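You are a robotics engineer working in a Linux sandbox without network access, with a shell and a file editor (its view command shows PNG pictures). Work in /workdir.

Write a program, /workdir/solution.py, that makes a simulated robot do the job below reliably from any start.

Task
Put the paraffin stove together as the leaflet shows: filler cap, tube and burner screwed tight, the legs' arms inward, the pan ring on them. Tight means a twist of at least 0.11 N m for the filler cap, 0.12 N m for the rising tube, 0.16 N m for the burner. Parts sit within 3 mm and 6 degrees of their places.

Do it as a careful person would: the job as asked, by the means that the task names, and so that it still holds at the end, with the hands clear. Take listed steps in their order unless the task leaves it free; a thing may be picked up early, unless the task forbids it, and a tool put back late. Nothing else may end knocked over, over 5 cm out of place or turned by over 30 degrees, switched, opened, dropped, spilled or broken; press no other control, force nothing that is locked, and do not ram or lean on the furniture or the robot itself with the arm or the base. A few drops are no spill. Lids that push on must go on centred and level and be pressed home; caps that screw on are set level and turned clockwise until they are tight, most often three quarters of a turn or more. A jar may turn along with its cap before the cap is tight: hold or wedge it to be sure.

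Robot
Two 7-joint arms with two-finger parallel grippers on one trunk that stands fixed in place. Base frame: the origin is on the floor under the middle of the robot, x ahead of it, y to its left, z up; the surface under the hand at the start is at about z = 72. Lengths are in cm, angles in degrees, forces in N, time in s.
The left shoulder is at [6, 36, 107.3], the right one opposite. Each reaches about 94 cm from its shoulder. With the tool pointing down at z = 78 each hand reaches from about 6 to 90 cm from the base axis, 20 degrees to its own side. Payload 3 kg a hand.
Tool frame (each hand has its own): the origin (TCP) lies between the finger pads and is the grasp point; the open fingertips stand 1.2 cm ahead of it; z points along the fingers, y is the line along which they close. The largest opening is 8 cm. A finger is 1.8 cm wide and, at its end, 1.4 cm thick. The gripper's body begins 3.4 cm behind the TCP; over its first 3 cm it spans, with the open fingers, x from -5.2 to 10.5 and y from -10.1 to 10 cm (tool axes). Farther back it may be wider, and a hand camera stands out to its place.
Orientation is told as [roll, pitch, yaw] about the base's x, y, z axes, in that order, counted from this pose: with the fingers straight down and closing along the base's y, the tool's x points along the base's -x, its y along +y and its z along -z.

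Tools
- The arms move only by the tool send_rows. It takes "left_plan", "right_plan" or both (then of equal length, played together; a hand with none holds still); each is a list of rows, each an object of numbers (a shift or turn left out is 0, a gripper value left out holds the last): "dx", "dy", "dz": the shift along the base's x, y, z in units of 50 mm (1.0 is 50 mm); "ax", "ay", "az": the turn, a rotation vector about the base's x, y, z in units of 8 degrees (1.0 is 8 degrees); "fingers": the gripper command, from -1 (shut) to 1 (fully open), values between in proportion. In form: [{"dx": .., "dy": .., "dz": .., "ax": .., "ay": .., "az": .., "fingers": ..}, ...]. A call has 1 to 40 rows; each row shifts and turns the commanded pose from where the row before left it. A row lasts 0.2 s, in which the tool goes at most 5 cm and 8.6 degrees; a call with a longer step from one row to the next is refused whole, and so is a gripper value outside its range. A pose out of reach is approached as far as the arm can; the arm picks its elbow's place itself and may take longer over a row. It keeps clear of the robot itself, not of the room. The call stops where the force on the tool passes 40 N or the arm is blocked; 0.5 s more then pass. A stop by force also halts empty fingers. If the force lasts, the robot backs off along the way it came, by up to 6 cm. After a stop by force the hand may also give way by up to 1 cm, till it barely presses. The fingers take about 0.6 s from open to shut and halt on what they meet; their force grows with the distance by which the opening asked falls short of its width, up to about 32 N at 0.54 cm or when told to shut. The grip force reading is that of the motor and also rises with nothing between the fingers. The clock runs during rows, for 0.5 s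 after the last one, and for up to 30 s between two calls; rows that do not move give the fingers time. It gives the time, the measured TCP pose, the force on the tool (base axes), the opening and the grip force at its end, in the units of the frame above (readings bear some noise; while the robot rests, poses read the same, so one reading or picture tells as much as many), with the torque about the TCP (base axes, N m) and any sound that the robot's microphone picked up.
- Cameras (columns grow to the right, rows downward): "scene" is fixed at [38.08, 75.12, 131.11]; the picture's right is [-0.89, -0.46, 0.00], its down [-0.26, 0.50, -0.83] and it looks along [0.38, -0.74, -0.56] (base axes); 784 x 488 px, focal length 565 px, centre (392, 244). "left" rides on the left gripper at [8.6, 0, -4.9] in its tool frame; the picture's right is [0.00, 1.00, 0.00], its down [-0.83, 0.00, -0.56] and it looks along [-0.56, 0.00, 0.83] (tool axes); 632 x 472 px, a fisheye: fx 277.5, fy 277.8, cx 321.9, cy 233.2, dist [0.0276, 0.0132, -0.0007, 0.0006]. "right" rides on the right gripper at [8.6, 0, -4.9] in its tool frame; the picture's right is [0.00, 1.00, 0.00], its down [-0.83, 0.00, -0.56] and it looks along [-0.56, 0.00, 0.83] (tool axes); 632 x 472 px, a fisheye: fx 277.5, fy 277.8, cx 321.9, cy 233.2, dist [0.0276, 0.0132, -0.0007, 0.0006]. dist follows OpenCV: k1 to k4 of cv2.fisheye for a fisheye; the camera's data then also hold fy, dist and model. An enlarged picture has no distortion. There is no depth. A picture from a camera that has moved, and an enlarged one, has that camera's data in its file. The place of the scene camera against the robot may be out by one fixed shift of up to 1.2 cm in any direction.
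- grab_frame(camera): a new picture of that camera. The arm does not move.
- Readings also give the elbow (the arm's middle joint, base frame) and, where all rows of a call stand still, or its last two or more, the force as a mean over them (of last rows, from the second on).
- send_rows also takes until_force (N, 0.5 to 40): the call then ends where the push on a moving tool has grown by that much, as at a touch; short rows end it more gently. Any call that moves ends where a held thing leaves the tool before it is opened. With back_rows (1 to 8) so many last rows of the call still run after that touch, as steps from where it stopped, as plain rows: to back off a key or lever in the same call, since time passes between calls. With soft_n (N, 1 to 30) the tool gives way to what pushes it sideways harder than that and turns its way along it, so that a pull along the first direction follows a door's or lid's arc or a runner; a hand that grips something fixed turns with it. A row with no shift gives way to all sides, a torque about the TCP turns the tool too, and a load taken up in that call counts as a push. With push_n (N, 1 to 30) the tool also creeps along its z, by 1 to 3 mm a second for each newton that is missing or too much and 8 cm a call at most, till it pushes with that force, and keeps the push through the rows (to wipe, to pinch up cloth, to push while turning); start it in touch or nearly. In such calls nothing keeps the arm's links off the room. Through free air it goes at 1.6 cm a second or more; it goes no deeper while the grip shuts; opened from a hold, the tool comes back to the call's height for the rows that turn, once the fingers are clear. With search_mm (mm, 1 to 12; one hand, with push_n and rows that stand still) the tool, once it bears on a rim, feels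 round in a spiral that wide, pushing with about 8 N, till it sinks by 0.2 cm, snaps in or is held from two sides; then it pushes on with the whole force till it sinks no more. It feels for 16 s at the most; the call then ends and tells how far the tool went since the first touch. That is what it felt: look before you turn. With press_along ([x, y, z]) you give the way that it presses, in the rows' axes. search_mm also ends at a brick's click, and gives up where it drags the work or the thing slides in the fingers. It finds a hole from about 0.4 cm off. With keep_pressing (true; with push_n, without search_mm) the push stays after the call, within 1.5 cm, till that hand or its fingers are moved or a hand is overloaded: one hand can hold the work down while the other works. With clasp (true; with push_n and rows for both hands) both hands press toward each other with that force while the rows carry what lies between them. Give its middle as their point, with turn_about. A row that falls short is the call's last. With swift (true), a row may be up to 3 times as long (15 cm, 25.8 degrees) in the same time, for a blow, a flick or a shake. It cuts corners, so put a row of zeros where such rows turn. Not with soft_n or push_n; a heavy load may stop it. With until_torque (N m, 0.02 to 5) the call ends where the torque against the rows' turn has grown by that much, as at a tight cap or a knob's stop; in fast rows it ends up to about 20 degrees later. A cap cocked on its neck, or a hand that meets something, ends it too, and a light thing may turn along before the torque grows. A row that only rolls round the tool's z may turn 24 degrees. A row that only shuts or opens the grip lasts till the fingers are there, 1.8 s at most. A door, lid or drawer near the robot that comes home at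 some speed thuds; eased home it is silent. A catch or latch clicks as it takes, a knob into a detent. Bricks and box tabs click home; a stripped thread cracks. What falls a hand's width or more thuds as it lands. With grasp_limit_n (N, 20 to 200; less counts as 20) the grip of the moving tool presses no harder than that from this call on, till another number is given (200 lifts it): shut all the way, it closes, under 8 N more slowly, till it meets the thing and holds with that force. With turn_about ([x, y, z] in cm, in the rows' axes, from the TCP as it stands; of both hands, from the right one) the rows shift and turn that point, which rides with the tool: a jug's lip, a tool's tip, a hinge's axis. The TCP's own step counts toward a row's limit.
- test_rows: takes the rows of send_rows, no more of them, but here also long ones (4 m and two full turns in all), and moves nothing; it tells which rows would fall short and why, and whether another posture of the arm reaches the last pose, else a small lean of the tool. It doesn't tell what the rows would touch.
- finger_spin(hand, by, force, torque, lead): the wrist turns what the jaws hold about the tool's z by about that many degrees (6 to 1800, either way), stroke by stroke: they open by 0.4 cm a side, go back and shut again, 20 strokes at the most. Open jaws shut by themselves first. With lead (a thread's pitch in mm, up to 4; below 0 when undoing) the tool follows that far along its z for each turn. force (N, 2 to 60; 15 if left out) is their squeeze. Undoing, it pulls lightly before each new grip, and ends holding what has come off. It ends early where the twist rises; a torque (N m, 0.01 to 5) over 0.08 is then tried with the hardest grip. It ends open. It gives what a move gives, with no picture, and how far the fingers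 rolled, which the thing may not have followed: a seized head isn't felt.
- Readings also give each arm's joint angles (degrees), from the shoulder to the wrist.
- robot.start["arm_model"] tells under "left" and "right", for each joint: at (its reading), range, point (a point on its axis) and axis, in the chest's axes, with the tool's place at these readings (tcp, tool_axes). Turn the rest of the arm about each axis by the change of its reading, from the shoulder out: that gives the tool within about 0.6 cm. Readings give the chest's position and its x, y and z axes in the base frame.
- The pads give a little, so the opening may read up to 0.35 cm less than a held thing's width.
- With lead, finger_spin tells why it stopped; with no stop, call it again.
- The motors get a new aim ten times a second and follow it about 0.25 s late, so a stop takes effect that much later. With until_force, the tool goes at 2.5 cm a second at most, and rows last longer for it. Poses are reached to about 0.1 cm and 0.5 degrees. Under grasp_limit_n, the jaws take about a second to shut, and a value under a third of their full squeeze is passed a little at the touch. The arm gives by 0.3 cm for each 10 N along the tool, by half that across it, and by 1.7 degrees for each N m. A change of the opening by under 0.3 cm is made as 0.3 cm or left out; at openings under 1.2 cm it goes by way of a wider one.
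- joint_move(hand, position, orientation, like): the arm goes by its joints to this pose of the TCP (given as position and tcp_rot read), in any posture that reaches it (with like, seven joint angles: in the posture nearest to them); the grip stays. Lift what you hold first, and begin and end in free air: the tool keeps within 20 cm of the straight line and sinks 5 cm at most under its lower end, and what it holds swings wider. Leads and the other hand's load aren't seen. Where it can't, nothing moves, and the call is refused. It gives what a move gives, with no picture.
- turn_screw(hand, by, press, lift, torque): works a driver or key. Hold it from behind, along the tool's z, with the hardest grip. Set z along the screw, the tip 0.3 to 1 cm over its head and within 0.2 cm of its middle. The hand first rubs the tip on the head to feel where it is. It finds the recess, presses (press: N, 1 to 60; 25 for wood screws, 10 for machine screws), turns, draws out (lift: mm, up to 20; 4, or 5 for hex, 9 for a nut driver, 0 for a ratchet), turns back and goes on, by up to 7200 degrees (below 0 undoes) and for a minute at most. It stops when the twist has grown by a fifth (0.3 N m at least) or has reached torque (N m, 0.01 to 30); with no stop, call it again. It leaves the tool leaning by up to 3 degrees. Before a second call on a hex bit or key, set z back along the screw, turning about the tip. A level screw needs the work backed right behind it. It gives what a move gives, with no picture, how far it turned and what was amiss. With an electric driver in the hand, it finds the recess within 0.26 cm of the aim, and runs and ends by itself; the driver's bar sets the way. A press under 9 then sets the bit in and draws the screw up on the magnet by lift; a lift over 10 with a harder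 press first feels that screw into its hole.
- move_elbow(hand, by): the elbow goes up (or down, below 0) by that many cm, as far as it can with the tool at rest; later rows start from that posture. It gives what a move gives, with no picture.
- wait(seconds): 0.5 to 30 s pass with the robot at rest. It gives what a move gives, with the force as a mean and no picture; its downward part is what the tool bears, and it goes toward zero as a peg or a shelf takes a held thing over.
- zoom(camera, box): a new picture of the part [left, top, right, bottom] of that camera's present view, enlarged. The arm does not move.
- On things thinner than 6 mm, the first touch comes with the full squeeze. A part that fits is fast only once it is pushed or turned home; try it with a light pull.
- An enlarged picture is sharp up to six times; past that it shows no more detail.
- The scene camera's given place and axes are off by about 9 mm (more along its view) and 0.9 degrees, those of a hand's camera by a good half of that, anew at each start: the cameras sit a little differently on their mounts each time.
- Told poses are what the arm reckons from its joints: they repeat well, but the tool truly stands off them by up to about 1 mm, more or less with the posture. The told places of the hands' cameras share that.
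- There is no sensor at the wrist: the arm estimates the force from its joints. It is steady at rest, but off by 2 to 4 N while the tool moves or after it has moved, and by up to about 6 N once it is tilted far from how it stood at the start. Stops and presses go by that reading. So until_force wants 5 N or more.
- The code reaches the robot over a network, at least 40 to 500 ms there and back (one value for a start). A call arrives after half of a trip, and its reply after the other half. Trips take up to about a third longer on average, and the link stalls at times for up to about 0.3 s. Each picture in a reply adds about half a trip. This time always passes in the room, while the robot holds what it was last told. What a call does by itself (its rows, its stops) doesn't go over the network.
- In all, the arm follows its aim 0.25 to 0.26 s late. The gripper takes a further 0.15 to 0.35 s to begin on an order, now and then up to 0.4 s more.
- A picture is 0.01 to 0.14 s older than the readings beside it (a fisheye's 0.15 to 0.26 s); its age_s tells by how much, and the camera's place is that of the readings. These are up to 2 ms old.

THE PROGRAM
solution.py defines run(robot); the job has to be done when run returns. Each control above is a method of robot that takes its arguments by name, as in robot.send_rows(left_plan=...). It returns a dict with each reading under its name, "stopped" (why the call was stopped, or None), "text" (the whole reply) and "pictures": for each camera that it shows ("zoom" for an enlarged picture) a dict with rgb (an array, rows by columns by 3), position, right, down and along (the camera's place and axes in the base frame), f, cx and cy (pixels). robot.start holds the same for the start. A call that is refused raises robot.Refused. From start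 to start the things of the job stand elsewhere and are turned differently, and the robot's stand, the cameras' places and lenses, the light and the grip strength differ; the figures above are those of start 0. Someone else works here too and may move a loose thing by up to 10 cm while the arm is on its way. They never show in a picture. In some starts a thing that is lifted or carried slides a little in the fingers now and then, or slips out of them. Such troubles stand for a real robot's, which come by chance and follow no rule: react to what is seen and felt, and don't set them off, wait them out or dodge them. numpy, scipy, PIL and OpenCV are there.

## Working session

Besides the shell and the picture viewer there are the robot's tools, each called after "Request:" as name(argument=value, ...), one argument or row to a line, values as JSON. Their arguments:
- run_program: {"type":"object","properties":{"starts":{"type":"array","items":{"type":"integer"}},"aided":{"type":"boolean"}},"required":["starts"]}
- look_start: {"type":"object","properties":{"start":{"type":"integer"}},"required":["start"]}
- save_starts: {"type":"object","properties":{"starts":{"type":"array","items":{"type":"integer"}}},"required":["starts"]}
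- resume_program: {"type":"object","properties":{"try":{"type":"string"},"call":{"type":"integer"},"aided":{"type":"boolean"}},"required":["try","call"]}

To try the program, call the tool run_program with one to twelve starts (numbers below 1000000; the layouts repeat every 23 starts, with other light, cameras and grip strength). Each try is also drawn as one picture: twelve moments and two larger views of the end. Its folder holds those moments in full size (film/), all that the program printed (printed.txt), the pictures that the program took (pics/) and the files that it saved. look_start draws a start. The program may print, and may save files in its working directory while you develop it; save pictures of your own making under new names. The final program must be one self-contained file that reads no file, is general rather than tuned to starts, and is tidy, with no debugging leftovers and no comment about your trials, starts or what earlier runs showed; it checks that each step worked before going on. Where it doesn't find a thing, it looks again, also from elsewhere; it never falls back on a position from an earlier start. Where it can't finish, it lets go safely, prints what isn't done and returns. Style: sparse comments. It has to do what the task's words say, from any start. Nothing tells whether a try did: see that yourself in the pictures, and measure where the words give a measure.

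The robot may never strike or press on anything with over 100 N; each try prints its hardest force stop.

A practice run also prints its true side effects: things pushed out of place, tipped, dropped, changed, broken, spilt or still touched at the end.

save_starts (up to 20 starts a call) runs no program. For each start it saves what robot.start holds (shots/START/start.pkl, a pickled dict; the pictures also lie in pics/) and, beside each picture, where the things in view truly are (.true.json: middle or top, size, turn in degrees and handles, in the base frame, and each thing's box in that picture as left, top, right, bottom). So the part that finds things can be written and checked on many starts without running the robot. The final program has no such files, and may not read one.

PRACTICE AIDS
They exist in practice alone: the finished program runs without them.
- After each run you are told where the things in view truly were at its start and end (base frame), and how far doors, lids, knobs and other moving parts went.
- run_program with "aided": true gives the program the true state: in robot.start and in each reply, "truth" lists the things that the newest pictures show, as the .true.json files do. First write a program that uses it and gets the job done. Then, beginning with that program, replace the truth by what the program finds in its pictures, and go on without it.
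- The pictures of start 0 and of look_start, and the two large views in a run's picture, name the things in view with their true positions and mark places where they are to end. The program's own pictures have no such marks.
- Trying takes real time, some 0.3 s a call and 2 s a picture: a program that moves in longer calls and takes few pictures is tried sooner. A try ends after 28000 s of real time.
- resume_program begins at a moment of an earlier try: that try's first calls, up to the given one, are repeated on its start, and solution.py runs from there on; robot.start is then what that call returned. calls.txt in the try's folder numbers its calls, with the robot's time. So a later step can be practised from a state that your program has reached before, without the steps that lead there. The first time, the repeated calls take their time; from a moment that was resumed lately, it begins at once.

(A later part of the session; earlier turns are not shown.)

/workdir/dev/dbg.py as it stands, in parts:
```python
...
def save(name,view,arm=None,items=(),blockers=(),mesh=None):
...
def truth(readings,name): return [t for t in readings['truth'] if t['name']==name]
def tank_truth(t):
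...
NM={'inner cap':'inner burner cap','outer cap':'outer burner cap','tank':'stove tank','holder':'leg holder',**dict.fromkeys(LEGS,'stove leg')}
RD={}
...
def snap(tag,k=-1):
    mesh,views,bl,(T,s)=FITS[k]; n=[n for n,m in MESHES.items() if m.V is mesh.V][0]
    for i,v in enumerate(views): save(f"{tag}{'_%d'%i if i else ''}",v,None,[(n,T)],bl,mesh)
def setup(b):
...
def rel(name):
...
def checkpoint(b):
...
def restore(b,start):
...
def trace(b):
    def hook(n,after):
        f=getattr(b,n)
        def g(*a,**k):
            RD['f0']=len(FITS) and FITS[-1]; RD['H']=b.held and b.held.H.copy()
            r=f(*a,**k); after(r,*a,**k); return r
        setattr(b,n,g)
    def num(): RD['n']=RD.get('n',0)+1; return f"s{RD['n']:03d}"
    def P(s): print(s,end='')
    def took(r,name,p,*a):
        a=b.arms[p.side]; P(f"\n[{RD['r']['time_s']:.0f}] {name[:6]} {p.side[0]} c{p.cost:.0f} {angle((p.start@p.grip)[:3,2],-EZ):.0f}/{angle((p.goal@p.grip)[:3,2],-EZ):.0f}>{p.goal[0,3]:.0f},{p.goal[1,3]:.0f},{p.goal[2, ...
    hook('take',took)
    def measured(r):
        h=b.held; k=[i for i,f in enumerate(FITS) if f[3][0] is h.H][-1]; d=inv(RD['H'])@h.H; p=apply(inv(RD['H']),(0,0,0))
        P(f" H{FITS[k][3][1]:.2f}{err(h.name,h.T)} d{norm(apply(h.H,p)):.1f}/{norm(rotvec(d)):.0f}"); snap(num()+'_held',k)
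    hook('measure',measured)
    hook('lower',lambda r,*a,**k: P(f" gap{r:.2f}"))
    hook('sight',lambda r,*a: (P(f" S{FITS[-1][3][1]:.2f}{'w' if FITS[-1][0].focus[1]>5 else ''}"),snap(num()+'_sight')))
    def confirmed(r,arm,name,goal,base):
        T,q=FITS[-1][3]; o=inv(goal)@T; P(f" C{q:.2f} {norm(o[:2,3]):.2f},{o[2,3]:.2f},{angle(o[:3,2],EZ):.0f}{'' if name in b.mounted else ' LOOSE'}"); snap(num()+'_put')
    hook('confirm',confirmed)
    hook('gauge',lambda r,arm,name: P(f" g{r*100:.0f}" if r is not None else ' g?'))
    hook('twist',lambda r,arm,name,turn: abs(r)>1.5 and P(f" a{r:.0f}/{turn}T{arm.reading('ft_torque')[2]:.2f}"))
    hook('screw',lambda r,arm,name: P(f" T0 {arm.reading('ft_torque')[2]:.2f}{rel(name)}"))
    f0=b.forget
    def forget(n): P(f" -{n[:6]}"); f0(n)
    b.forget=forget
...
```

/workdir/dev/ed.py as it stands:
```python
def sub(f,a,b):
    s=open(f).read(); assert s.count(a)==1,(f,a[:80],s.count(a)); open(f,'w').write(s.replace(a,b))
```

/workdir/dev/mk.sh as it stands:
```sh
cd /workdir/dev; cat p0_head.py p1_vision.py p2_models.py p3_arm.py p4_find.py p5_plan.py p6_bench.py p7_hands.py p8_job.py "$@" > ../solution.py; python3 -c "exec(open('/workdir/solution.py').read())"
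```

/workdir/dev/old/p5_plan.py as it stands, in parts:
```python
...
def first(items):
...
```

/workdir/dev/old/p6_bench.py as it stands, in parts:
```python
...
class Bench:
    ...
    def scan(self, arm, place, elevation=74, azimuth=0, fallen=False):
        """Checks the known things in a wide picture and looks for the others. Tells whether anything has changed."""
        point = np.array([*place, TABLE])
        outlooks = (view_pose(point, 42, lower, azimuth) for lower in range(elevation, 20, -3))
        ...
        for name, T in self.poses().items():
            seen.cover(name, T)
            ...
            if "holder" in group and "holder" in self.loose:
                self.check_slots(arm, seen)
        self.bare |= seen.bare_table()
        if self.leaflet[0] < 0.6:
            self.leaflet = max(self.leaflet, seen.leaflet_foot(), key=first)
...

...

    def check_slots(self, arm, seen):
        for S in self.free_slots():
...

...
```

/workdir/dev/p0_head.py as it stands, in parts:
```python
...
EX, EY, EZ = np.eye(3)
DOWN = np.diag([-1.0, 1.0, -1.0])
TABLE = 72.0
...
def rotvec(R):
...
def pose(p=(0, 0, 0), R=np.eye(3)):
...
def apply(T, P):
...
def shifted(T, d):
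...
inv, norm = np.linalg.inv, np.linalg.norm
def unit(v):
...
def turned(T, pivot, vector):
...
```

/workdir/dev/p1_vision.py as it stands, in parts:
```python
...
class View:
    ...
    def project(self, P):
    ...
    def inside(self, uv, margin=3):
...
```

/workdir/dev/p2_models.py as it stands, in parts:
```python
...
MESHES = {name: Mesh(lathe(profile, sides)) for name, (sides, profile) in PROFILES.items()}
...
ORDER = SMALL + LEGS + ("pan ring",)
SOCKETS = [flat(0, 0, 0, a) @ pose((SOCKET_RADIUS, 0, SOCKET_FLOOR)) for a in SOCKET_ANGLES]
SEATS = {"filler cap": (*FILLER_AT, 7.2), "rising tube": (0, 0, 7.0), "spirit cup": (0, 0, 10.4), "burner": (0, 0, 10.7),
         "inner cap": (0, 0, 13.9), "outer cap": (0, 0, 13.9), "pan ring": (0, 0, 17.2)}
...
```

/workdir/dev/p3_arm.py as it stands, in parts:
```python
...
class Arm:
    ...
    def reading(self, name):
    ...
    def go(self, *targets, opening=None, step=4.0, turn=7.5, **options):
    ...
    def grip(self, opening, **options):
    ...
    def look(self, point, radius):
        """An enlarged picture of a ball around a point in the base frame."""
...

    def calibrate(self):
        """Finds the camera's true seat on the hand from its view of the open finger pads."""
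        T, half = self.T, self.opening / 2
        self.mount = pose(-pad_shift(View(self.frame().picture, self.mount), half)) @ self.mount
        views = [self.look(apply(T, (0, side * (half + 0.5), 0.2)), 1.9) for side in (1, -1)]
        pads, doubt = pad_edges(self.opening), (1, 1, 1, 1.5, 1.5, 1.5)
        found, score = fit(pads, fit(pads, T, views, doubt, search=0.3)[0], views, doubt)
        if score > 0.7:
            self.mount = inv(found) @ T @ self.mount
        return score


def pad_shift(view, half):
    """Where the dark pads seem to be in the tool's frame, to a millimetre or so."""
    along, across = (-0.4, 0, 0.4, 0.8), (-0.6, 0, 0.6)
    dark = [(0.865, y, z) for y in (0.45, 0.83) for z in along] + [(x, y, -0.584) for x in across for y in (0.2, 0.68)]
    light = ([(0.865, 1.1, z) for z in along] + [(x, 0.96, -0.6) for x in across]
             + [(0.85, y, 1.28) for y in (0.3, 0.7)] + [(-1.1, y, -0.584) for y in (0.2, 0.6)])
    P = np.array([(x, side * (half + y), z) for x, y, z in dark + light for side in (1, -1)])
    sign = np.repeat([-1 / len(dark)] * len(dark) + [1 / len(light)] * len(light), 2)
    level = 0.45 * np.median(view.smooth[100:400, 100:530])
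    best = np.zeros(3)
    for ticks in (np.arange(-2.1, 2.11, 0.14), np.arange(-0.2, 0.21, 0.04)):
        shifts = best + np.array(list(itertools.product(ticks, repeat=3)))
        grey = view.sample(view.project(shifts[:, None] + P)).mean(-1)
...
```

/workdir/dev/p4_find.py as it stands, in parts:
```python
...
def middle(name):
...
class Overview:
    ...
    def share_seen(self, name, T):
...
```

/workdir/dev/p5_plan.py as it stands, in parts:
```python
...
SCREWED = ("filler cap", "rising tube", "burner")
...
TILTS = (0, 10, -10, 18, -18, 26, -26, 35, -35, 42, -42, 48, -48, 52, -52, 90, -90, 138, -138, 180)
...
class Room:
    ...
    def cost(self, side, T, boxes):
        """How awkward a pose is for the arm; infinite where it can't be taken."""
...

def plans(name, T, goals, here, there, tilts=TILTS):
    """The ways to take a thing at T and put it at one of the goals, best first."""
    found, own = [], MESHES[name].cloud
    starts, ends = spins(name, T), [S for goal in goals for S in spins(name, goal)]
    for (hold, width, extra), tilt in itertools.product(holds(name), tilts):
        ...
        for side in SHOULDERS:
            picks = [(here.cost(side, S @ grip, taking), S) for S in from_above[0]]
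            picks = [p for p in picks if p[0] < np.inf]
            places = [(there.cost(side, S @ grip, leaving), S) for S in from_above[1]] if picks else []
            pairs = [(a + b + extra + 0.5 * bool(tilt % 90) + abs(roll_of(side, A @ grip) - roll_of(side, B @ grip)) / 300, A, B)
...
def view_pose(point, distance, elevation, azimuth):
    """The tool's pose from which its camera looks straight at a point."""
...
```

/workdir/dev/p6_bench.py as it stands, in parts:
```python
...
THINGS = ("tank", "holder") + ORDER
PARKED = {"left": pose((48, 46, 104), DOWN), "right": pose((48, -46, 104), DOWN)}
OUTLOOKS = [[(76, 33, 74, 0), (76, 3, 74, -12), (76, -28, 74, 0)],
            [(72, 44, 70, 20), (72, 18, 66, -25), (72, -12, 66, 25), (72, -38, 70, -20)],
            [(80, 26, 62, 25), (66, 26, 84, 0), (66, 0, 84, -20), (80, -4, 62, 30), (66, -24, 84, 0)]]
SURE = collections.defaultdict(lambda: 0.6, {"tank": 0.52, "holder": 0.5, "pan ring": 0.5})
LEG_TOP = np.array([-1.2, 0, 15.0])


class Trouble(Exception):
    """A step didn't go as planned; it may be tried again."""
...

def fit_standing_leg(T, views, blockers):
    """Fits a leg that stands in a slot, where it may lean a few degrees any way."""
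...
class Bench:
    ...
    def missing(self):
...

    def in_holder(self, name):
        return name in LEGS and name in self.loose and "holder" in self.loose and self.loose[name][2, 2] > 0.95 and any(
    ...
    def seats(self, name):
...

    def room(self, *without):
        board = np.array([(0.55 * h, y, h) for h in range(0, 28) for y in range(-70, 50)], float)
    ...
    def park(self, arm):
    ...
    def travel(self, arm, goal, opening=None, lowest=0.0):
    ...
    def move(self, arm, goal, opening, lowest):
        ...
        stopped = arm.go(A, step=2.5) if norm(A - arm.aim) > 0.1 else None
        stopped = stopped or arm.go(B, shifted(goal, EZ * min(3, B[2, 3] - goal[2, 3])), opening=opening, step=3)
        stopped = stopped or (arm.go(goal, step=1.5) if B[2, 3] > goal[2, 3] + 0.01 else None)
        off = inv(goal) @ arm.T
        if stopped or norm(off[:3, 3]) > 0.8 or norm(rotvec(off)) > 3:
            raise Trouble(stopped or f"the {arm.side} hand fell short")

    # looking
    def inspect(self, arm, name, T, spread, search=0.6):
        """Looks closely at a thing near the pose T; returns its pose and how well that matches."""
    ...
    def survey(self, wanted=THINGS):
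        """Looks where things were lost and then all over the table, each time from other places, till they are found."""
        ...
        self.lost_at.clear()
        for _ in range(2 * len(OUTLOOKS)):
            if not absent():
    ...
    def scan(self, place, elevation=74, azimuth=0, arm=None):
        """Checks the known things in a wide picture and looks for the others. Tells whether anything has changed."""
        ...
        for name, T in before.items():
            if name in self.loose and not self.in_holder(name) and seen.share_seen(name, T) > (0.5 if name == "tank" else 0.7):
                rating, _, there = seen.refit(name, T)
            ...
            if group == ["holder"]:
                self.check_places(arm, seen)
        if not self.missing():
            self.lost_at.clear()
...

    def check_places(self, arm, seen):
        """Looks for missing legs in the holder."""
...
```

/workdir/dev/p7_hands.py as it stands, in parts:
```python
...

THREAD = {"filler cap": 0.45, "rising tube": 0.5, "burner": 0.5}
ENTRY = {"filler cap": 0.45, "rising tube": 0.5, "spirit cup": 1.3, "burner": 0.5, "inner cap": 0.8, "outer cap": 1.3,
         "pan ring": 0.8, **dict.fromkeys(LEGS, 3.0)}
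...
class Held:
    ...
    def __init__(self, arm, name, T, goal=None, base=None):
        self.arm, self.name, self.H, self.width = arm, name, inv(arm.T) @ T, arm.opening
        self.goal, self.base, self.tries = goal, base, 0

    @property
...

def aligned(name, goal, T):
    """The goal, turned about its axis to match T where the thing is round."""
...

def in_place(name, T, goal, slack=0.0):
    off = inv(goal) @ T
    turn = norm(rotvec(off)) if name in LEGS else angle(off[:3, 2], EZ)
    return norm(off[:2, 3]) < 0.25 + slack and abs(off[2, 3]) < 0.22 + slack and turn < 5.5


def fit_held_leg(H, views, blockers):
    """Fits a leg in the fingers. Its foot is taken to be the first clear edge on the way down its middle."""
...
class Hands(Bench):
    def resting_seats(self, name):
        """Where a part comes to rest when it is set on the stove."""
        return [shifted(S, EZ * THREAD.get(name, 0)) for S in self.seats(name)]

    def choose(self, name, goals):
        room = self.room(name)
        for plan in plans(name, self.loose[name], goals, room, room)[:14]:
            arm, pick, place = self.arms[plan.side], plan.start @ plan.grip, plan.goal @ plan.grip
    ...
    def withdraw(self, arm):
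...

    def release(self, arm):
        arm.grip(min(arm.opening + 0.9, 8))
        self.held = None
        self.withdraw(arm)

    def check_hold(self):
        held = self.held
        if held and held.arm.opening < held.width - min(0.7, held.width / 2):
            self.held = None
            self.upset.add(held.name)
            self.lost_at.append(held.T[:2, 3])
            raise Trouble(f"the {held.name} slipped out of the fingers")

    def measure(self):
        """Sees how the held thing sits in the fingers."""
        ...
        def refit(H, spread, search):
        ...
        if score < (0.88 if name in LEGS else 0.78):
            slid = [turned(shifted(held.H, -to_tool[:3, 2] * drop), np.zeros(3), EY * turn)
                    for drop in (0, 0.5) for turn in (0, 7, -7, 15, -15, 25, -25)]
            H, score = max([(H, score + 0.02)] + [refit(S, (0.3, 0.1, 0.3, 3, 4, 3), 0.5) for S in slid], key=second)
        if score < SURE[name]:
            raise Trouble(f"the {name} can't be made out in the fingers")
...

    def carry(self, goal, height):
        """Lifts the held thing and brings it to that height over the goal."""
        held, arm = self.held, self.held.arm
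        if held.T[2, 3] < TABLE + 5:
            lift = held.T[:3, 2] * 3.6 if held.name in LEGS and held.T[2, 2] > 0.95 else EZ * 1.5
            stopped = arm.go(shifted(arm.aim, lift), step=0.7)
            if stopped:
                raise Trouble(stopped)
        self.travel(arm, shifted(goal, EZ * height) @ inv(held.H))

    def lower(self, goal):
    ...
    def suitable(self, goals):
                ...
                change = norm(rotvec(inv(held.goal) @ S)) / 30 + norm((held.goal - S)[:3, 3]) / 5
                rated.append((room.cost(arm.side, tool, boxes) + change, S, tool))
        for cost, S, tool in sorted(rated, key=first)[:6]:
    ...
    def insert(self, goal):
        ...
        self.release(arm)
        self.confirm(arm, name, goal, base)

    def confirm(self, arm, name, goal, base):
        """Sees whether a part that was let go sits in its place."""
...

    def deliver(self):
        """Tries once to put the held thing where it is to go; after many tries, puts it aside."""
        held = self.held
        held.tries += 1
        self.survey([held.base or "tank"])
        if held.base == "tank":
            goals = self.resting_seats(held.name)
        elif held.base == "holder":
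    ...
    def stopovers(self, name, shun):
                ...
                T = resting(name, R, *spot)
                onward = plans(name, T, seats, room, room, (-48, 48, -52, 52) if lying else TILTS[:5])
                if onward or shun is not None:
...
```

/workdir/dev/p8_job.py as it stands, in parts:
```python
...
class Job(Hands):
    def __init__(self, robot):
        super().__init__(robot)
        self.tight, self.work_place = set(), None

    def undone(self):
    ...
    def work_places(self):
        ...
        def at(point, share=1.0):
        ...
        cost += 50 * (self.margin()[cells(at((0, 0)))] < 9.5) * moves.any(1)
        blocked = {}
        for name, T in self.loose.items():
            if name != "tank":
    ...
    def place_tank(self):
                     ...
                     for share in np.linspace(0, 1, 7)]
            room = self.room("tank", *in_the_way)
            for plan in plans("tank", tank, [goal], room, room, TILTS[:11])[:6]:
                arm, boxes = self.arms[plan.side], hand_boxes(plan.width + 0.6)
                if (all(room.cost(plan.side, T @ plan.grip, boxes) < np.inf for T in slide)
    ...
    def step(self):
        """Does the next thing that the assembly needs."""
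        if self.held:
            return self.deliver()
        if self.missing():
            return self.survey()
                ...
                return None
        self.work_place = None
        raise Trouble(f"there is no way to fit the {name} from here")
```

View /tmp/m.png

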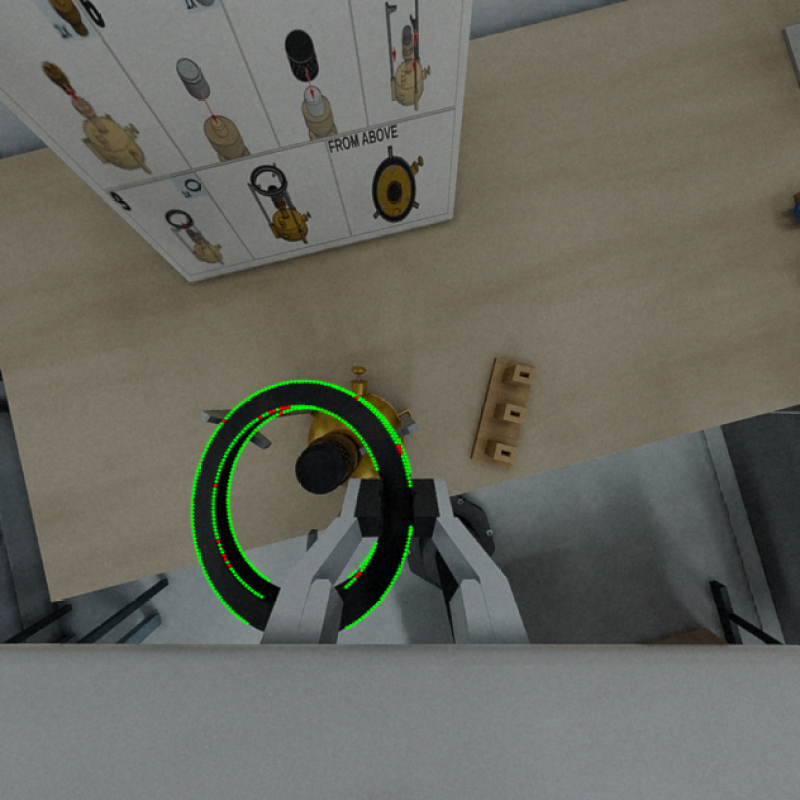

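```bash
cd /workdir/dev; cp p6_bench.py p7_hands.py p8_job.py old/; python3 - <<'EOF'
exec(open('ed.py').read())
# ring sag
sub('p7_hands.py','''            slid = [turned(shifted(held.H, -to_tool[:3, 2] * drop), np.zeros(3), EY * turn)
                    for drop in (0, 0.5) for turn in (0, 7, -7, 15, -15, 25, -25)]
            H, score = max([(H, score + 0.02)] + [refit(S, (0.3, 0.1, 0.3, 3, 4, 3), 0.5) for S in slid], key=second)
''','''            H, score = max([(H, score + 0.02)] + [refit(S, (0.3, 0.1, 0.3, 3, 4, 3), 0.5 * (name != "pan ring"))
                                                  for S in slips(name, held.H, to_tool[:3, 2])], key=second)
''')
sub('p7_hands.py','''def fit_held_leg(''','''def slips(name, H, up):
    """Poses into which a thing may have slid or sagged from the pose H in the fingers."""
    if name == "pan ring":
        pivot = min(apply(H, MESHES[name].cloud), key=norm)
        return [turned(H, pivot, unit(np.cross(up, H[:3, 3])) * sag + EY * turn)
                for sag in range(-3, 19, 3) for turn in (0, 6, -6, 12, -12)]
    return [turned(shifted(H, -up * drop), np.zeros(3), EY * turn) for drop in (0, 0.5) for turn in (0, 7, -7, 15, -15, 25, -25)]


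def fit_held_leg(''')
sub('p7_hands.py','''    def carry(self, goal, height):
        """Lifts the held thing and brings it to that height over the goal."""
        held, arm = self.held, self.held.arm
        if held.T[2, 3] < TABLE + 5:
            lift = held.T[:3, 2] * 3.6 if held.name in LEGS and held.T[2, 2] > 0.95 else EZ * 1.5
            stopped = arm.go(shifted(arm.aim, lift), step=0.7)
            if stopped:
                raise Trouble(stopped)
        self.travel(arm, shifted(goal, EZ * height) @ inv(held.H))
''','''    def lift(self):
        held, arm = self.held, self.held.arm
        way = held.T[:3, 2] * 3.6 if held.name in LEGS and held.T[2, 2] > 0.95 else EZ * (4 if held.name == "pan ring" else 1.5)
        stopped = arm.go(shifted(arm.aim, way), step=0.7)
        if stopped:
            raise Trouble(stopped)
        held.lifted = True
        if held.name == "pan ring":
            self.measure()

    def carry(self, goal, height):
        self.travel(self.held.arm, shifted(goal, EZ * height) @ inv(self.held.H))
''')
sub('p7_hands.py','''        self.goal, self.base, self.tries = goal, base, 0
''','''        self.goal, self.base, self.tries, self.lifted = goal, base, 0, False
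''')
sub('p7_hands.py','''        held.tries += 1
        self.survey(''','''        held.tries += 1
        if not held.lifted:
            self.lift()
        self.survey(''')
# seats
sub('p6_bench.py','''PARKED = {"left": pose((48, 46, 104), DOWN), "right": pose((48, -46, 104), DOWN)}''','''PARKED = {"left": pose((40, 40, 104), DOWN), "right": pose((40, -40, 104), DOWN)}''')
sub('p6_bench.py','''LEG_TOP = np.array([-1.2, 0, 15.0])
''','''LEG_TOP = np.array([-1.2, 0, 15.0])
THREAD = {"filler cap": 0.45, "rising tube": 0.5, "burner": 0.5}
''')
sub('p7_hands.py','''THREAD = {"filler cap": 0.45, "rising tube": 0.5, "burner": 0.5}
''','')
s=open('p7_hands.py').read(); a=s.index('def aligned('); b=s.index('def slips('); blk=s[a:b]; open('p7_hands.py','w').write(s[:a]+s[b:])
sub('p6_bench.py','def fit_standing_leg(',blk+'def fit_standing_leg(')
rs='''    def resting_seats(self, name):
        """Where a part comes to rest when it is set on the stove."""
        return [shifted(S, EZ * THREAD.get(name, 0)) for S in self.seats(name)]

'''
sub('p7_hands.py',rs,'')
sub('p6_bench.py','    def room(self',rs+'    def room(self')
sub('p6_bench.py','''            if name in self.loose and not self.in_holder(name) and seen.share_seen(name, T) > (0.5 if name == "tank" else 0.7):''',
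'''            on_table = apply(T, MESHES[name].V)[:, 2].min() < TABLE + 0.5
            if name in self.loose and on_table and seen.share_seen(name, T) > (0.5 if name == "tank" else 0.7):''')
sub('p6_bench.py','''                self.check_places(arm, seen)
''','''                self.check_slots(arm, seen)
                self.check_seats(arm, seen)
''')
sub('p6_bench.py','def check_places(','def check_slots(')
s=open('p6_bench.py').read().rstrip('\n')+'''

    def check_seats(self, arm, seen):
        """Looks whether the part that was lost has come to sit on the stove."""
        due = next((name for name in ORDER if name not in self.mounted), None)
        for name in LEGS if due in LEGS else [due]:
            for seat in self.resting_seats(name) if name in self.upset and "tank" in self.loose else ():
                if name in self.missing() and seen.view.inside(seen.view.project(seat[:3, 3]), 60):
                    self.find_on(arm, name, seat, "tank", 0.72)

    def find_on(self, arm, name, seat, base, sure):
        """Looks for a part at a seat and notes how it sits there; False if it isn't seen."""
        T, score = self.inspect(arm, name, seat, (0.15, 0.15, 0.06, 2, 2, 6 if name in SCREWED[:2] else 0), 0.4)
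        if score >= sure and base == "tank" and in_place(name, T, seat):
            self.mounted[name] = inv(self.loose["tank"]) @ (T if name in LEGS else aligned(name, seat, T))
        elif score >= sure:
            self.loose[name] = T
        return score >= sure


'''
open('p6_bench.py','w').write(s)
s=open('p7_hands.py').read(); a=s.index('    def confirm('); b=s.index('    def deliver(')
s=s[:a]+s[b:]
s=s.replace('''        self.confirm(arm, name, goal, base)
''','''        if not self.find_on(arm, name, goal, base, SURE[name] - 0.08):
            self.lose(name, goal)
            raise Trouble(f"the {name} isn't where it was put")
''').replace('''            self.upset.add(held.name)
            self.lost_at.append(held.T[:2, 3])
''','''            self.lose(held.name, held.T)
''')
open('p7_hands.py','w').write(s)
sub('p6_bench.py','''    def in_holder(''','''    def lose(self, name, T):
        """Notes that a part may have fallen from the pose T."""
        self.upset.add(name)
        self.lost_at.append(T[:2, 3])

    def in_holder(''')
sub('p6_bench.py',"def in_place(name, T, goal, slack=0.0):","def in_place(name, T, goal):")
sub('p6_bench.py',"< 0.25 + slack and abs(off[2, 3]) < 0.22 + slack and","< 0.25 and abs(off[2, 3]) < 0.22 and")
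sub('dbg.py',"def confirmed(r,arm,name,goal,base):","def confirmed(r,arm,name,goal,base,sure):")
sub('dbg.py',"hook('confirm',confirmed)","hook('find_on',confirmed)")
EOF
grep -n "def view_pose" -A5 p5_plan.py; sed -n 1,12p ../runs/022_start0/printed.txt | head -0
```

```text
121:def view_pose(point, distance, elevation, azimuth):
122-    """The tool's pose from which its camera looks straight at a point."""
123-    R = rot(EZ * azimuth) @ rot(EY * (elevation - 55.8)) @ DOWN
124-    return pose(np.array(point) - R @ (distance * np.array([-0.562, 0, 0.827]) + (8.6, 0, -4.9)), R)
125-
126-
```

```bash
cd /workdir/dev; python3 - <<'EOF'
exec(open('ed.py').read())
sub('p6_bench.py','''        stopped = stopped or arm.go(B, shifted(goal, EZ * min(3, B[2, 3] - goal[2, 3])), opening=opening, step=3)
        stopped = stopped or (arm.go(goal, step=1.5) if B[2, 3] > goal[2, 3] + 0.01 else None)
        off = inv(goal) @ arm.T
        if stopped or norm(off[:3, 3]) > 0.8 or norm(rotvec(off)) > 3:
            raise Trouble(stopped or f"the {arm.side} hand fell short")
''','''        C = shifted(goal, EZ * (np.clip(TABLE + 21, goal[2, 3], B[2, 3]) - goal[2, 3]))
        stopped = stopped or arm.go(B, C, opening=opening, step=3)
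        stopped = stopped or (arm.go(goal, step=1.5, until_force=15) if C[2, 3] > goal[2, 3] + 0.01 else None)
        off = inv(goal) @ arm.T
        if stopped or norm(off[:3, 3]) > 0.8 or norm(rotvec(off)) > 3:
            self.lost_at.append(arm.T[:2, 3])
            raise Trouble(stopped or f"the {arm.side} hand fell short")
''')
sub('p7_hands.py','''        self.survey([held.base or "tank"])
''','''        if self.lost_at and not self.missing():
            self.scan(self.lost_at.pop())
        self.survey([held.base or "tank"])
''')
sub('p5_plan.py','''def plans(name, T, goals, here, there, tilts=TILTS):
    """The ways to take a thing at T and put it at one of the goals, best first."""
    found, own = [], MESHES[name].cloud
''','''def plans(name, T, goals, room, tilts=TILTS, riders=()):
    """The ways to take a thing at T and put it at one of the goals, best first."""
    found, own = [], np.concatenate([MESHES[name].cloud, *riders])
''')
sub('p5_plan.py','here.cost(','room.cost('); sub('p5_plan.py','there.cost(','room.cost(') if 'there.cost(' in open('p5_plan.py').read() else None
EOF
grep -n "\.cost(" p5_plan.py
```

```text
107:            picks = [(here.cost(side, S @ grip, taking), S) for S in from_above[0]]
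109:            places = [(there.cost(side, S @ grip, leaving), S) for S in from_above[1]] if picks else []Traceback (most recent call last):
  File "<stdin>", line 27, in <module>
  File "<string>", line 2, in sub
AssertionError: ('p5_plan.py', 'here.cost(', 2)
```

```bash
cd /workdir/dev; python3 - <<'EOF'
exec(open('ed.py').read())
sub('p5_plan.py','(there.cost(','(room.cost('); sub('p5_plan.py','(here.cost(','(room.cost(')
sub('p7_hands.py','goals, room, room)[:14]','goals, room)[:14]')
sub('p7_hands.py','seats, room, room, (','seats, room, (')
sub('p8_job.py','''            room = self.room("tank", *in_the_way)
            for plan in plans("tank", tank, [goal], room, room, TILTS[:11])[:6]:
''','''            room = self.room("tank", *self.mounted, *in_the_way)
            riders = [apply(T, MESHES[name].cloud) for name, T in self.mounted.items()]
            for plan in plans("tank", tank, [goal], room, TILTS[:11], riders)[:6]:
''')
sub('p8_job.py','self.tight, self.work_place = set(), None','self.tight, self.work_place, self.bad_places = set(), None, []')
sub('p8_job.py','''        blocked = {}
''','''        for T in self.bad_places:
            cost += 20 * (norm(at((0, 0)) - T[:2, 3], axis=1) < 4)
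        blocked = {}
''')
sub('p8_job.py','''        self.work_place = None
        raise Trouble''','''        self.work_place = None
        self.bad_places.append(self.loose["tank"])
        raise Trouble''')
sub('p8_job.py','''        """Does the next thing that the assembly needs."""
''','''        """Does the next thing that the assembly needs."""
        self.check_hold()
        self.free_fingers()
''')
sub('p7_hands.py','''    def release(self, arm):
        arm.grip(min(arm.opening + 0.9, 8))
        self.held = None
        self.withdraw(arm)
''','''    def release(self, arm):
        arm.grip(min(arm.opening + 0.9, 8))
        if self.held and self.held.arm is arm:
            self.held = None
        self.withdraw(arm)

    def free_fingers(self):
        """Opens a hand that was left gripping something that it isn't carrying."""
        for arm in self.arms.values():
            if arm.opening > 0.2 and arm.reading("grasp_force") > 10 and not (self.held and self.held.arm is arm):
                self.release(arm)
''')
s=open('p8_job.py').read().rstrip('\n')+'''

    def calibrate(self):
        for arm in self.arms.values():
            if arm.calibrate() < 0.7:
                self.park(arm)
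                arm.calibrate()

    def put_aside(self):
        """Sets down what is still held, at a free spot or else where the hand is."""
        self.check_hold()
        held = self.held
        if held and held.tries < 99:
            held.base, held.tries = None, 1
            try:
                self.deliver()
            finally:
                held.tries = 99
        elif held:
            held.arm.go(shifted(held.arm.aim, -EZ * 40), step=0.5, until_force=8)
            self.release(held.arm)


'''
EOF

```

```text
(no output)
```

```bash
cd /workdir/dev; python3 - <<'EOF'
exec(open('ed.py').read())
s=open('p8_job.py').read().rstrip('\n')+'''

    def calibrate(self):
        for arm in self.arms.values():
            if arm.calibrate() < 0.7:
                self.park(arm)
                arm.calibrate()

    def put_aside(self):
        if self.held:
            self.held.base, self.held.tries = None, 1
            self.deliver()

    def put_down_here(self):
        if self.held:
            arm = self.held.arm
            arm.go(shifted(arm.aim, -EZ * (self.held.T[2, 3] - TABLE)), step=0.4, until_force=8)
            self.release(arm)


'''
open('p8_job.py','w').write(s)
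open('p9_run.py','w').write('''def attempt(action, *arguments):
    """Runs one action; False if it went wrong."""
    try:
        action(*arguments)
    except Exception as trouble:
        print(f"{type(trouble).__name__}: {trouble}")
        return False
    return True


def run(robot):
    job = Job(robot)
    attempt(job.calibrate)
    setbacks = steps = 0
    while job.undone() and setbacks < 16 and steps < 60 and job.rounds < 12:
        before = len(job.undone())
        setbacks += not attempt(job.step)
        steps += 1
        if len(job.undone()) < before:
            setbacks = steps = 0
    for action in (job.check_hold, job.put_aside, job.put_down_here, job.free_fingers):
        attempt(action)
    for arm in job.arms.values():
        attempt(job.park, arm)
    print("Not done: " + ", ".join(job.undone()) if job.undone() else "The stove is assembled.")
''')
sub('p6_bench.py','for _ in range(2 * len(OUTLOOKS)):','for _ in OUTLOOKS:')
open('e11.py','w').write('''
import traceback
_init=Job.__init__
def init(b,robot):
    _init(b,robot); setup(b); trace(b); RD['verbose']=0; RD['b']=b
    if robot.start['time_s']>0: restore(b,robot.start); b.calibrate=lambda: None
    step=b.step
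    def st(): checkpoint(b); return step()
    b.step=st
Job.__init__=init
def attempt(action,*a):
    try: action(*a)
    except Exception as t:
        print(f"\\nTROUBLE[{RD['r']['time_s']:.0f}]",str(t)[:90],end='')
        if not isinstance(t,Trouble): traceback.print_exc(-3)
        RD['bad']=RD.get('bad',0)+1
        if FITS: snap(f"trouble{RD['bad']}")
        if RD['bad']>RD.get('patience',9): RD['b'].rounds=99
        return False
    return True
_run=run
def run(robot):
    _run(robot); b=RD['b']
    if 'truth' in RD['r'] and 'tank' in b.loose:
        a=b.arms['left']; b.travel(a,view_pose(b.loose['tank'][:3,3]+EZ*10,36,55,0),8,TABLE+24); v=a.look(b.loose['tank'][:3,3]+EZ*9,12); save('zfinal',v)
        th=RD['r']['truth']; t=truth(RD['r'],'stove tank')
        if t:
            T=tank_truth(t[0]); out=[]
            for x in th:
                n={v:k for k,v in NM.items()}.get(x['name'],x['name']); p=apply(inv(T),x['centre'])
                if n in LEGS:
                    S=min(SOCKETS,key=lambda S:norm(S[:2,3]-p[:2])); e=apply(inv(S),p)-(-1.45,0,8); out.append('leg(%d,%d,%d)'%tuple(np.rint(e*10))+f"t{x['tilt']}")
                elif n in SEATS:
                    e=p-SEATS[n]-middle(n)
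                    if norm(e)>0.17 or x['tilt']>0 or n=='pan ring': out.append(n[:3]+'(%d,%d,%d)'%tuple(np.rint(e*10))+f"t{x['tilt']}")
            print('TRUE',' '.join(out))
        b.park(a)
''')
sub('mk.sh','p8_job.py','p8_job.py p9_run.py')
sub('dbg.py','''n=[n for n,m in MESHES.items() if m.V is mesh.V][0]''','''n=([n for n,m in MESHES.items() if m.V is mesh.V]+['tank'])[0]''')
# shorter trace
sub('dbg.py','''    hook('gauge',lambda r,arm,name: P(f" g{r*100:.0f}" if r is not None else ' g?'))
    hook('twist',lambda r,arm,name,turn: abs(r)>1.5 and P(f" a{r:.0f}/{turn}T{arm.reading('ft_torque')[2]:.2f}"))
    hook('screw',lambda r,arm,name: P(f" T0 {arm.reading('ft_torque')[2]:.2f}{rel(name)}"))''','''    hook('gauge',lambda r,arm,name: P(f" {r*100:.0f}" if r is not None else ' g?'))
    hook('twist',lambda r,arm,name,turn: abs(r)>1.5 and P(f" a{r:.0f}"+(f"/{turn}" if turn!=24 else '')))''')
EOF
sh mk.sh dbg.py e11.py
```

```text
(no output)
```

Request:
run_program(
  starts=[1,2,3],
  aided=true,
)

```text
start 1: the program ran to its end; ended at 1056 s after 769 calls; force stops 0; side effects: none; picture: runs/023_start1/film.png
truly, at the start (base frame, cm): stove tank middle [82.9, 7.3, 76.0], turned 163.0 degrees; stove leg middle [64.7, -7.6, 80.8], turned -82.0 degrees; stove leg middle [70.1, -6.8, 80.8], turned -82.0 degrees; stove leg middle [75.6, -6.0, 80.8], turned -82.0 degrees; pan ring middle [72.7, -24.6, 72.4], turned -73.0 degrees; spirit cup middle [86.0, 31.3, 72.6], turned -168.0 degrees; inner burner cap middle [75.9, 20.9, 72.6], turned 30.0 degrees; outer burner cap middle [67.2, 22.1, 72.9], turned -89.0 degrees; filler cap middle [57.8, 9.6, 72.7], turned -105.0 degrees; rising tube middle [65.5, 45.1, 73.1], turned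 -166.0 degrees; burner middle [60.0, 3.2, 74.0], turned 25.0 degrees; leg holder middle [70.6, -8.2, 73.8], turned -82.0 degrees; sheave middle [61.5, -56.5, 72.8], turned -90.0 degrees
truly, at the end (base frame, cm): stove tank middle [72.5, 9.9, 76.0], turned 76.0 degrees; stove leg middle [74.8, 3.8, 82.0], turned -75.0 degrees; stove leg middle [76.9, 13.0, 82.0], turned 46.0 degrees; stove leg middle [67.8, 10.4, 82.0], turned 165.0 degrees; pan ring middle [73.0, 9.2, 89.6], turned -44.0 degrees; spirit cup middle [73.2, 9.0, 83.0], turned 161.0 degrees; inner burner cap middle [73.1, 9.0, 86.6], turned 120.0 degrees; outer burner cap middle [73.1, 9.0, 86.8], turned -104.0 degrees; filler cap middle [77.3, 8.0, 79.9], turned 169.0 degrees; rising tube middle [73.1, 9.1, 81.4], turned 71.0 degrees; burner middle [73.1, 9.1, 84.7], turned 3.0 degrees; sheave middle [61.5, -56.5, 72.8], turned -90.0 degrees
 -burner
[54] tank l c1 0/0>70,10,72 L0.79 -tank
[72] filler l c2 18/18>71,14,80 False
[94] filler l c2 18/18>72,14,80 L0.85 S0.71 H0.91e(0,1,-1) d0.0/0 gap0.07 C0.88 0.08,0.12,0 51 40 35 25 a4/120 16 16 a2 a5 a4 STOP[209] 7 (left hand): the held thing left the tool; the commanded p left[0.  0.1 0.6] a7 -tank
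TROUBLE[213] the tank isn't where it was -5 -3 a4 a2 a2 a2 a5 a7 -tank
TROUBLE[272] the tank isn't where it was 4 3 a2 a4 a2 a5 a4 a6 5
[341] rising l c5 39/52>72,10,79 L0.76 S0.75 H0.73e(-1,-1,-1) d0.1/1 gap-0.02 C0.80 0.08,-0.09,0 51 47 42 34 27 17 13 1 a2 a7 a7 0 -burner
[521] spirit l c1 18/18>73,9,82 False
[541] spirit l c1 18/18>73,9,82 L0.88 S0.68 H0.85e(-1,0,-1) d0.1/0 gap0.00 C0.87 0.12,-0.09,0
[580] burner l c0 0/0>73,9,83 L0.81 S0.69 H0.78e(0,0,-1) d0.0/0 gap-0.03 C0.77 0.06,-0.01,0 45 46 37 26 26 14 2 a2 1 a12 -2
[778] inner  l c4 18/18>73,9,86 L0.81 S0.78 H0.88e(-1,0,-1) d0.0/0 gap-0.02 C0.88 0.00,-0.08,0
[820] outer  l c3 18/18>73,9,86 L0.90 S0.74 H0.77e(0,0,-1) d0.0/0 gap-0.01 C0.82 0.03,-0.01,0
[857] third  l c1 2/0>75,2,74 L0.76 S0.73 H0.82e(0,0,-2)y-1 d0.3/1 gap0.06 C0.65 0.21,-0.00,2
[900] second l c1 2/0>78,14,74 L0.64 S0.69 H0.77e(-1,0,1)y1 d0.5/2 gap0.27
TROUBLE[927] the second leg didn't go home S0.69 H0.81e(0,1,-1)y-0 d0.2/0 gap0.14 C0.67 0.06,-0.04,1
[973] first  r c4 48/48>66,11,74 L0.87 S0.62w H0.87e(0,0,0)y1 d0.6/1 gap-0.13 C0.91 0.08,0.01,0
[1022] pan ri r c0 0/0>73,9,89 L0.78 H0.85e(1,0,0) d0.1/1 S0.75w H0.80e(1,0,0) d0.0/0 gap0.01 C0.77 0.08,-0.03,0The stove is assembled.
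TRUE leg(-1,1,0)t2 leg(-2,0,0)t1 leg(-1,0,0)t1 pan(1,2,0)t0

start 2: the program ran to its end; ended at 940 s after 710 calls; force stops 0; side effects: none; picture: runs/023_start2/film.png
truly, at the start (base frame, cm): stove tank middle [79.4, 4.9, 76.0], turned 19.0 degrees; stove leg middle [72.1, -12.7, 80.8], turned -80.0 degrees; stove leg middle [77.5, -11.8, 80.8], turned -80.0 degrees; stove leg middle [82.9, -10.9, 80.8], turned -80.0 degrees; pan ring middle [85.1, -27.1, 72.4], turned -160.0 degrees; spirit cup middle [78.0, 21.5, 72.6], turned 101.0 degrees; inner burner cap middle [86.7, 28.3, 72.6], turned 112.0 degrees; outer burner cap middle [71.5, 23.7, 72.9], turned 178.0 degrees; filler cap middle [62.6, 15.5, 72.7], turned -170.0 degrees; rising tube middle [64.8, 27.8, 73.1], turned -117.0 degrees; burner middle [71.7, 32.2, 74.0], turned 17.0 degrees; leg holder middle [78.0, -13.2, 73.8], turned -80.0 degrees
truly, at the end (base frame, cm): stove tank middle [69.2, -1.9, 76.0], turned -45.0 degrees; stove leg middle [69.6, -7.3, 82.0], turned -75.0 degrees; stove leg middle [62.7, -0.6, 82.0], turned 165.0 degrees; stove leg middle [72.0, 1.9, 82.0], turned 45.0 degrees; pan ring middle [68.2, -2.0, 89.6], turned 171.0 degrees; spirit cup middle [68.1, -2.1, 83.0], turned 51.0 degrees; inner burner cap middle [68.1, -2.0, 86.6], turned 81.0 degrees; outer burner cap middle [68.1, -2.0, 86.8], turned 148.0 degrees; filler cap middle [65.1, -5.1, 79.9], turned 127.0 degrees; rising tube middle [68.1, -2.0, 81.4], turned 110.0 degrees; burner middle [68.1, -2.0, 84.7], turned -45.0 degrees

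[53] tank l c1 0/0>68,6,72 L0.82
[86] filler l c1 18/18>69,2,80 L0.91 S0.71 H0.87e(-1,1,0) d0.0/0 gap0.02 C0.91 0.03,-0.01,0 48 44 32 36 16 6 a4 a17 1
[243] rising l c3 38/52>70,6,79 L0.78 S0.75 H0.77e(-1,1,0) d0.1/1 gap0.00 C0.77 0.12,-0.03,1 47 47 45 41 33 16 9 6 a10 a10 -2
[424] spirit l c0 0/0>71,6,82 L0.86 S0.73 H0.82e(0,0,0) d0.0/0 gap-0.02 C0.87 0.01,-0.11,0
[461] burner l c0 0/0>71,6,83 L0.84 S0.76 H0.83e(0,1,0) d0.1/1 gap-0.05 C0.84 0.05,-0.14,0 47 50 42 37 28 18 11 -2 a8 a10 -0
[633] tank l c1 0/0>68,-2,72 L0.76
[664] inner  l c4 18/18>68,-2,86 L0.84 S0.84 H0.85e(-1,1,0) d0.0/0 gap0.00 C0.87 0.13,-0.04,0
[703] outer  l c2 0/0>68,-2,86 L0.93 S0.74 H0.80e(1,2,0) d0.0/0 gap0.05 C0.88 0.04,-0.03,0
[743] third  r c1 10/10>70,-9,74 L0.93 S0.84 H0.97e(1,-1,1)y0 d0.2/1 gap0.08 C0.96 0.17,-0.02,1
[781] second r c1 2/0>61,-0,74 L0.84 S0.84 H0.94e(0,0,1)y0 d0.1/0 gap0.13 C0.97 0.11,0.05,0
[826] first  r c2 10/10>73,-14,73 L0.90 S0.80 H0.93e(0,0,1)y-0 d0.1/1 gap0.03 C0.84 0.02,0.03,3 LOOSE
[864] first  r c2 3/0>73,3,74 L0.94 S0.73 H0.95e(0,-1,1)y0 d0.0/1 gap0.12 C0.91 0.08,-0.02,1
[909] pan ri r c0 0/0>68,-2,89 L0.90 H0.90e(1,-1,-1) d0.2/0 S0.85w H0.90e(0,0,-1) d0.0/0 gap0.02 C0.89 0.17,0.03,0The stove is assembled.
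TRUE leg(-1,0,0)t1 leg(0,0,0)t1 leg(-1,1,0)t0 pan(0,1,0)t0

start 3: the program ran to its end; ended at 1616 s after 916 calls; force stops 0; side effects: none; picture: runs/023_start3/film.png
truly, at the start (base frame, cm): stove tank middle [77.0, 6.7, 76.0], turned -91.0 degrees; stove leg middle [73.2, -5.1, 80.8], turned -92.0 degrees; stove leg middle [78.7, -5.3, 80.8], turned -92.0 degrees; stove leg middle [84.2, -5.5, 80.8], turned -92.0 degrees; pan ring middle [71.6, -27.0, 72.4], turned 130.0 degrees; spirit cup middle [61.6, 34.9, 72.6], turned -88.0 degrees; inner burner cap middle [86.6, 37.2, 72.6], turned 173.0 degrees; outer burner cap middle [68.9, 20.9, 72.9], turned 125.0 degrees; filler cap middle [61.7, 11.1, 72.7], turned 12.0 degrees; rising tube middle [81.9, 30.5, 73.1], turned 49.0 degrees; burner middle [64.5, 2.5, 74.0], turned 158.0 degrees; leg holder middle [79.0, -6.8, 73.8], turned -92.0 degrees
truly, at the end (base frame, cm): stove tank middle [64.1, 2.2, 76.0], turned -129.0 degrees; stove leg middle [68.0, -0.4, 82.0], turned -39.0 degrees; stove leg middle [58.7, 1.4, 82.0], turned -159.0 degrees; stove leg middle [72.2, 31.7, 73.9], turned 5.0 degrees; pan ring middle [71.2, 0.6, 76.0], turned 111.0 degrees; spirit cup middle [63.8, 3.2, 83.0], turned -140.0 degrees; inner burner cap middle [63.8, 3.3, 86.6], turned 136.0 degrees; outer burner cap middle [63.7, 3.3, 86.8], turned 146.0 degrees; filler cap middle [60.5, 5.9, 79.9], turned -45.0 degrees; rising tube middle [63.8, 3.2, 81.4], turned 9.0 degrees; burner middle [63.8, 3.2, 84.7], turned 112.0 degrees; sheave middle [61.5, -61.5, 72.8], turned -90.0 degrees
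ngers C0.23 0.33,-0.03,1 LOOSE
[354] rising l c1 2/0>79,31,73 L0.83 H0.86e(0,1,1) d0.0/0 gap0.06
[402] rising l c4 38/52>72,8,80 L0.86 S0.80 H0.84e(-1,0,0) d0.0/0 gap-0.00 C0.87 0.01,0.03,0 49 46 40 34 25 15 8 a2 -1 a12 -4 -burner
[612] spirit l c0 0/0>72,8,82 False
[636] spirit l c0 0/0>72,8,82 L0.86 S0.79 H0.86e(0,0,0) d0.0/0 gap-0.07 C0.85 0.04,-0.14,0
[685] burner l c1 18/18>72,8,83 L0.84 S0.84 H0.80e(0,0,0) d0.0/0 gap-0.08 C0.90 0.12,-0.11,0 46 51 43 35 25 17 9 1 a7 a16 -3
[922] inner  l c3 18/18>72,8,86 L0.87 STOP[923] 3 (left hand): the held thing left the tool; the commanded p left[-0.  -0.  -0.1]
TROUBLE[923] stopped in row 3 (left hand): the held thing left the tool; the commanded pose is now the 
TROUBLE[923] the inner cap slipped out of the fingers
[953] inner  l c3 18/18>72,8,86 L0.88 S0.86 H0.85e(-1,0,1) d0.0/0 gap-0.05 C0.87 0.02,-0.05,0
[1002] outer  l c2 10/10>72,8,86 L0.92 S0.76 H0.81e(0,0,1) d0.0/0 gap-0.05 C0.92 0.03,-0.05,0
[1047] third  l c1 10/10>78,4,74 L0.75 S0.80 H0.85e(0,0,1)y1 d0.2/1 gap0.05 C0.86 0.04,-0.02,0
[1105] second r c3 48/48>66,6,74 L0.96 S0.79 H0.95e(0,0,1)y0 d0.1/0 gap-0.10 C0.95 0.02,0.05,2
[1155] first  r c3 35/35>73,-7,73 L0.94 S0.78 H0.94e(1,0,0)y-0 d0.3/1 gap-0.08 C0.96 0.13,0.03,3 LOOSE
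TROUBLE[1179] there is no way to fit the first leg from here
[1213] tank l c1 0/0>64,3,72 L0.85
[1249] first  l c4 3/0>65,10,74 L0.75 S0.73 H0.88e(0,0,0)y-0 d0.2/1 gap0.04 C0.61 0.07,0.09,2
[1318] pan ri r c2 35/35>64,3,89 L0.91 H0.89e(0,0,-1) d0.3/17 STOP[1329] 11 (right hand): the held thing left the tool; the commanded left[-0.   0.2 -1.5]
TROUBLE[1329] stopped in row 11 (right hand): the held thing left the tool; the commanded pose is now th
TROUBLE[1329] the pan ring slipped out of the fingers C0.15 0.38,0.02,1 LOOSE -holder C0.11 0.35,0.01,1 LOOSE C0.19 0.36,-0.01,1 LOOSE C0.18 0.25,-0.02,2 LOOSE C0.14 0.40,-0.02,0 LOOSE C0.20 0.32,-0.05,3 LOOSE C0.20 0.39,-0.02,0 LOOSE C0.14 0.29,-0.00,0 LOOSE C0.18 0.35,-0.02,3 LOOSE C0.12 0.47,0.05,1 LOOSE SOUND ['heard: thud'] C0.19 0.37,-0.04,1 LOOSE
TROUBLE[1439] not found: pan ring C0.20 0.29,-0.06,1 LOOSE C0.20 0.24,-0.01,1 LOOSE C0.17 0.53,-0.01,2 LOOSE C0.14 0.36,0.02,1 LOOSE C0.19 0.31,-0.01,1 LOOSE
TROUBLE[1520] not found: pan ring C0.20 0.32,-0.05,1 LOOSE C0.20 0.24,0.01,1 LOOSE C0.16 0.56,-0.04,1 LOOSE C0.14 0.45,0.04,1 LOOSE C0.22 0.56,-0.01,3 LOOSE
TROUBLE[1601] not found: pan ringNot done: pan ring
TRUE leg(-1,-2,0)t2 leg(-1,-1,0)t2 leg(238,-38,-81)t90 pan(-26,74,-136)t37
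```

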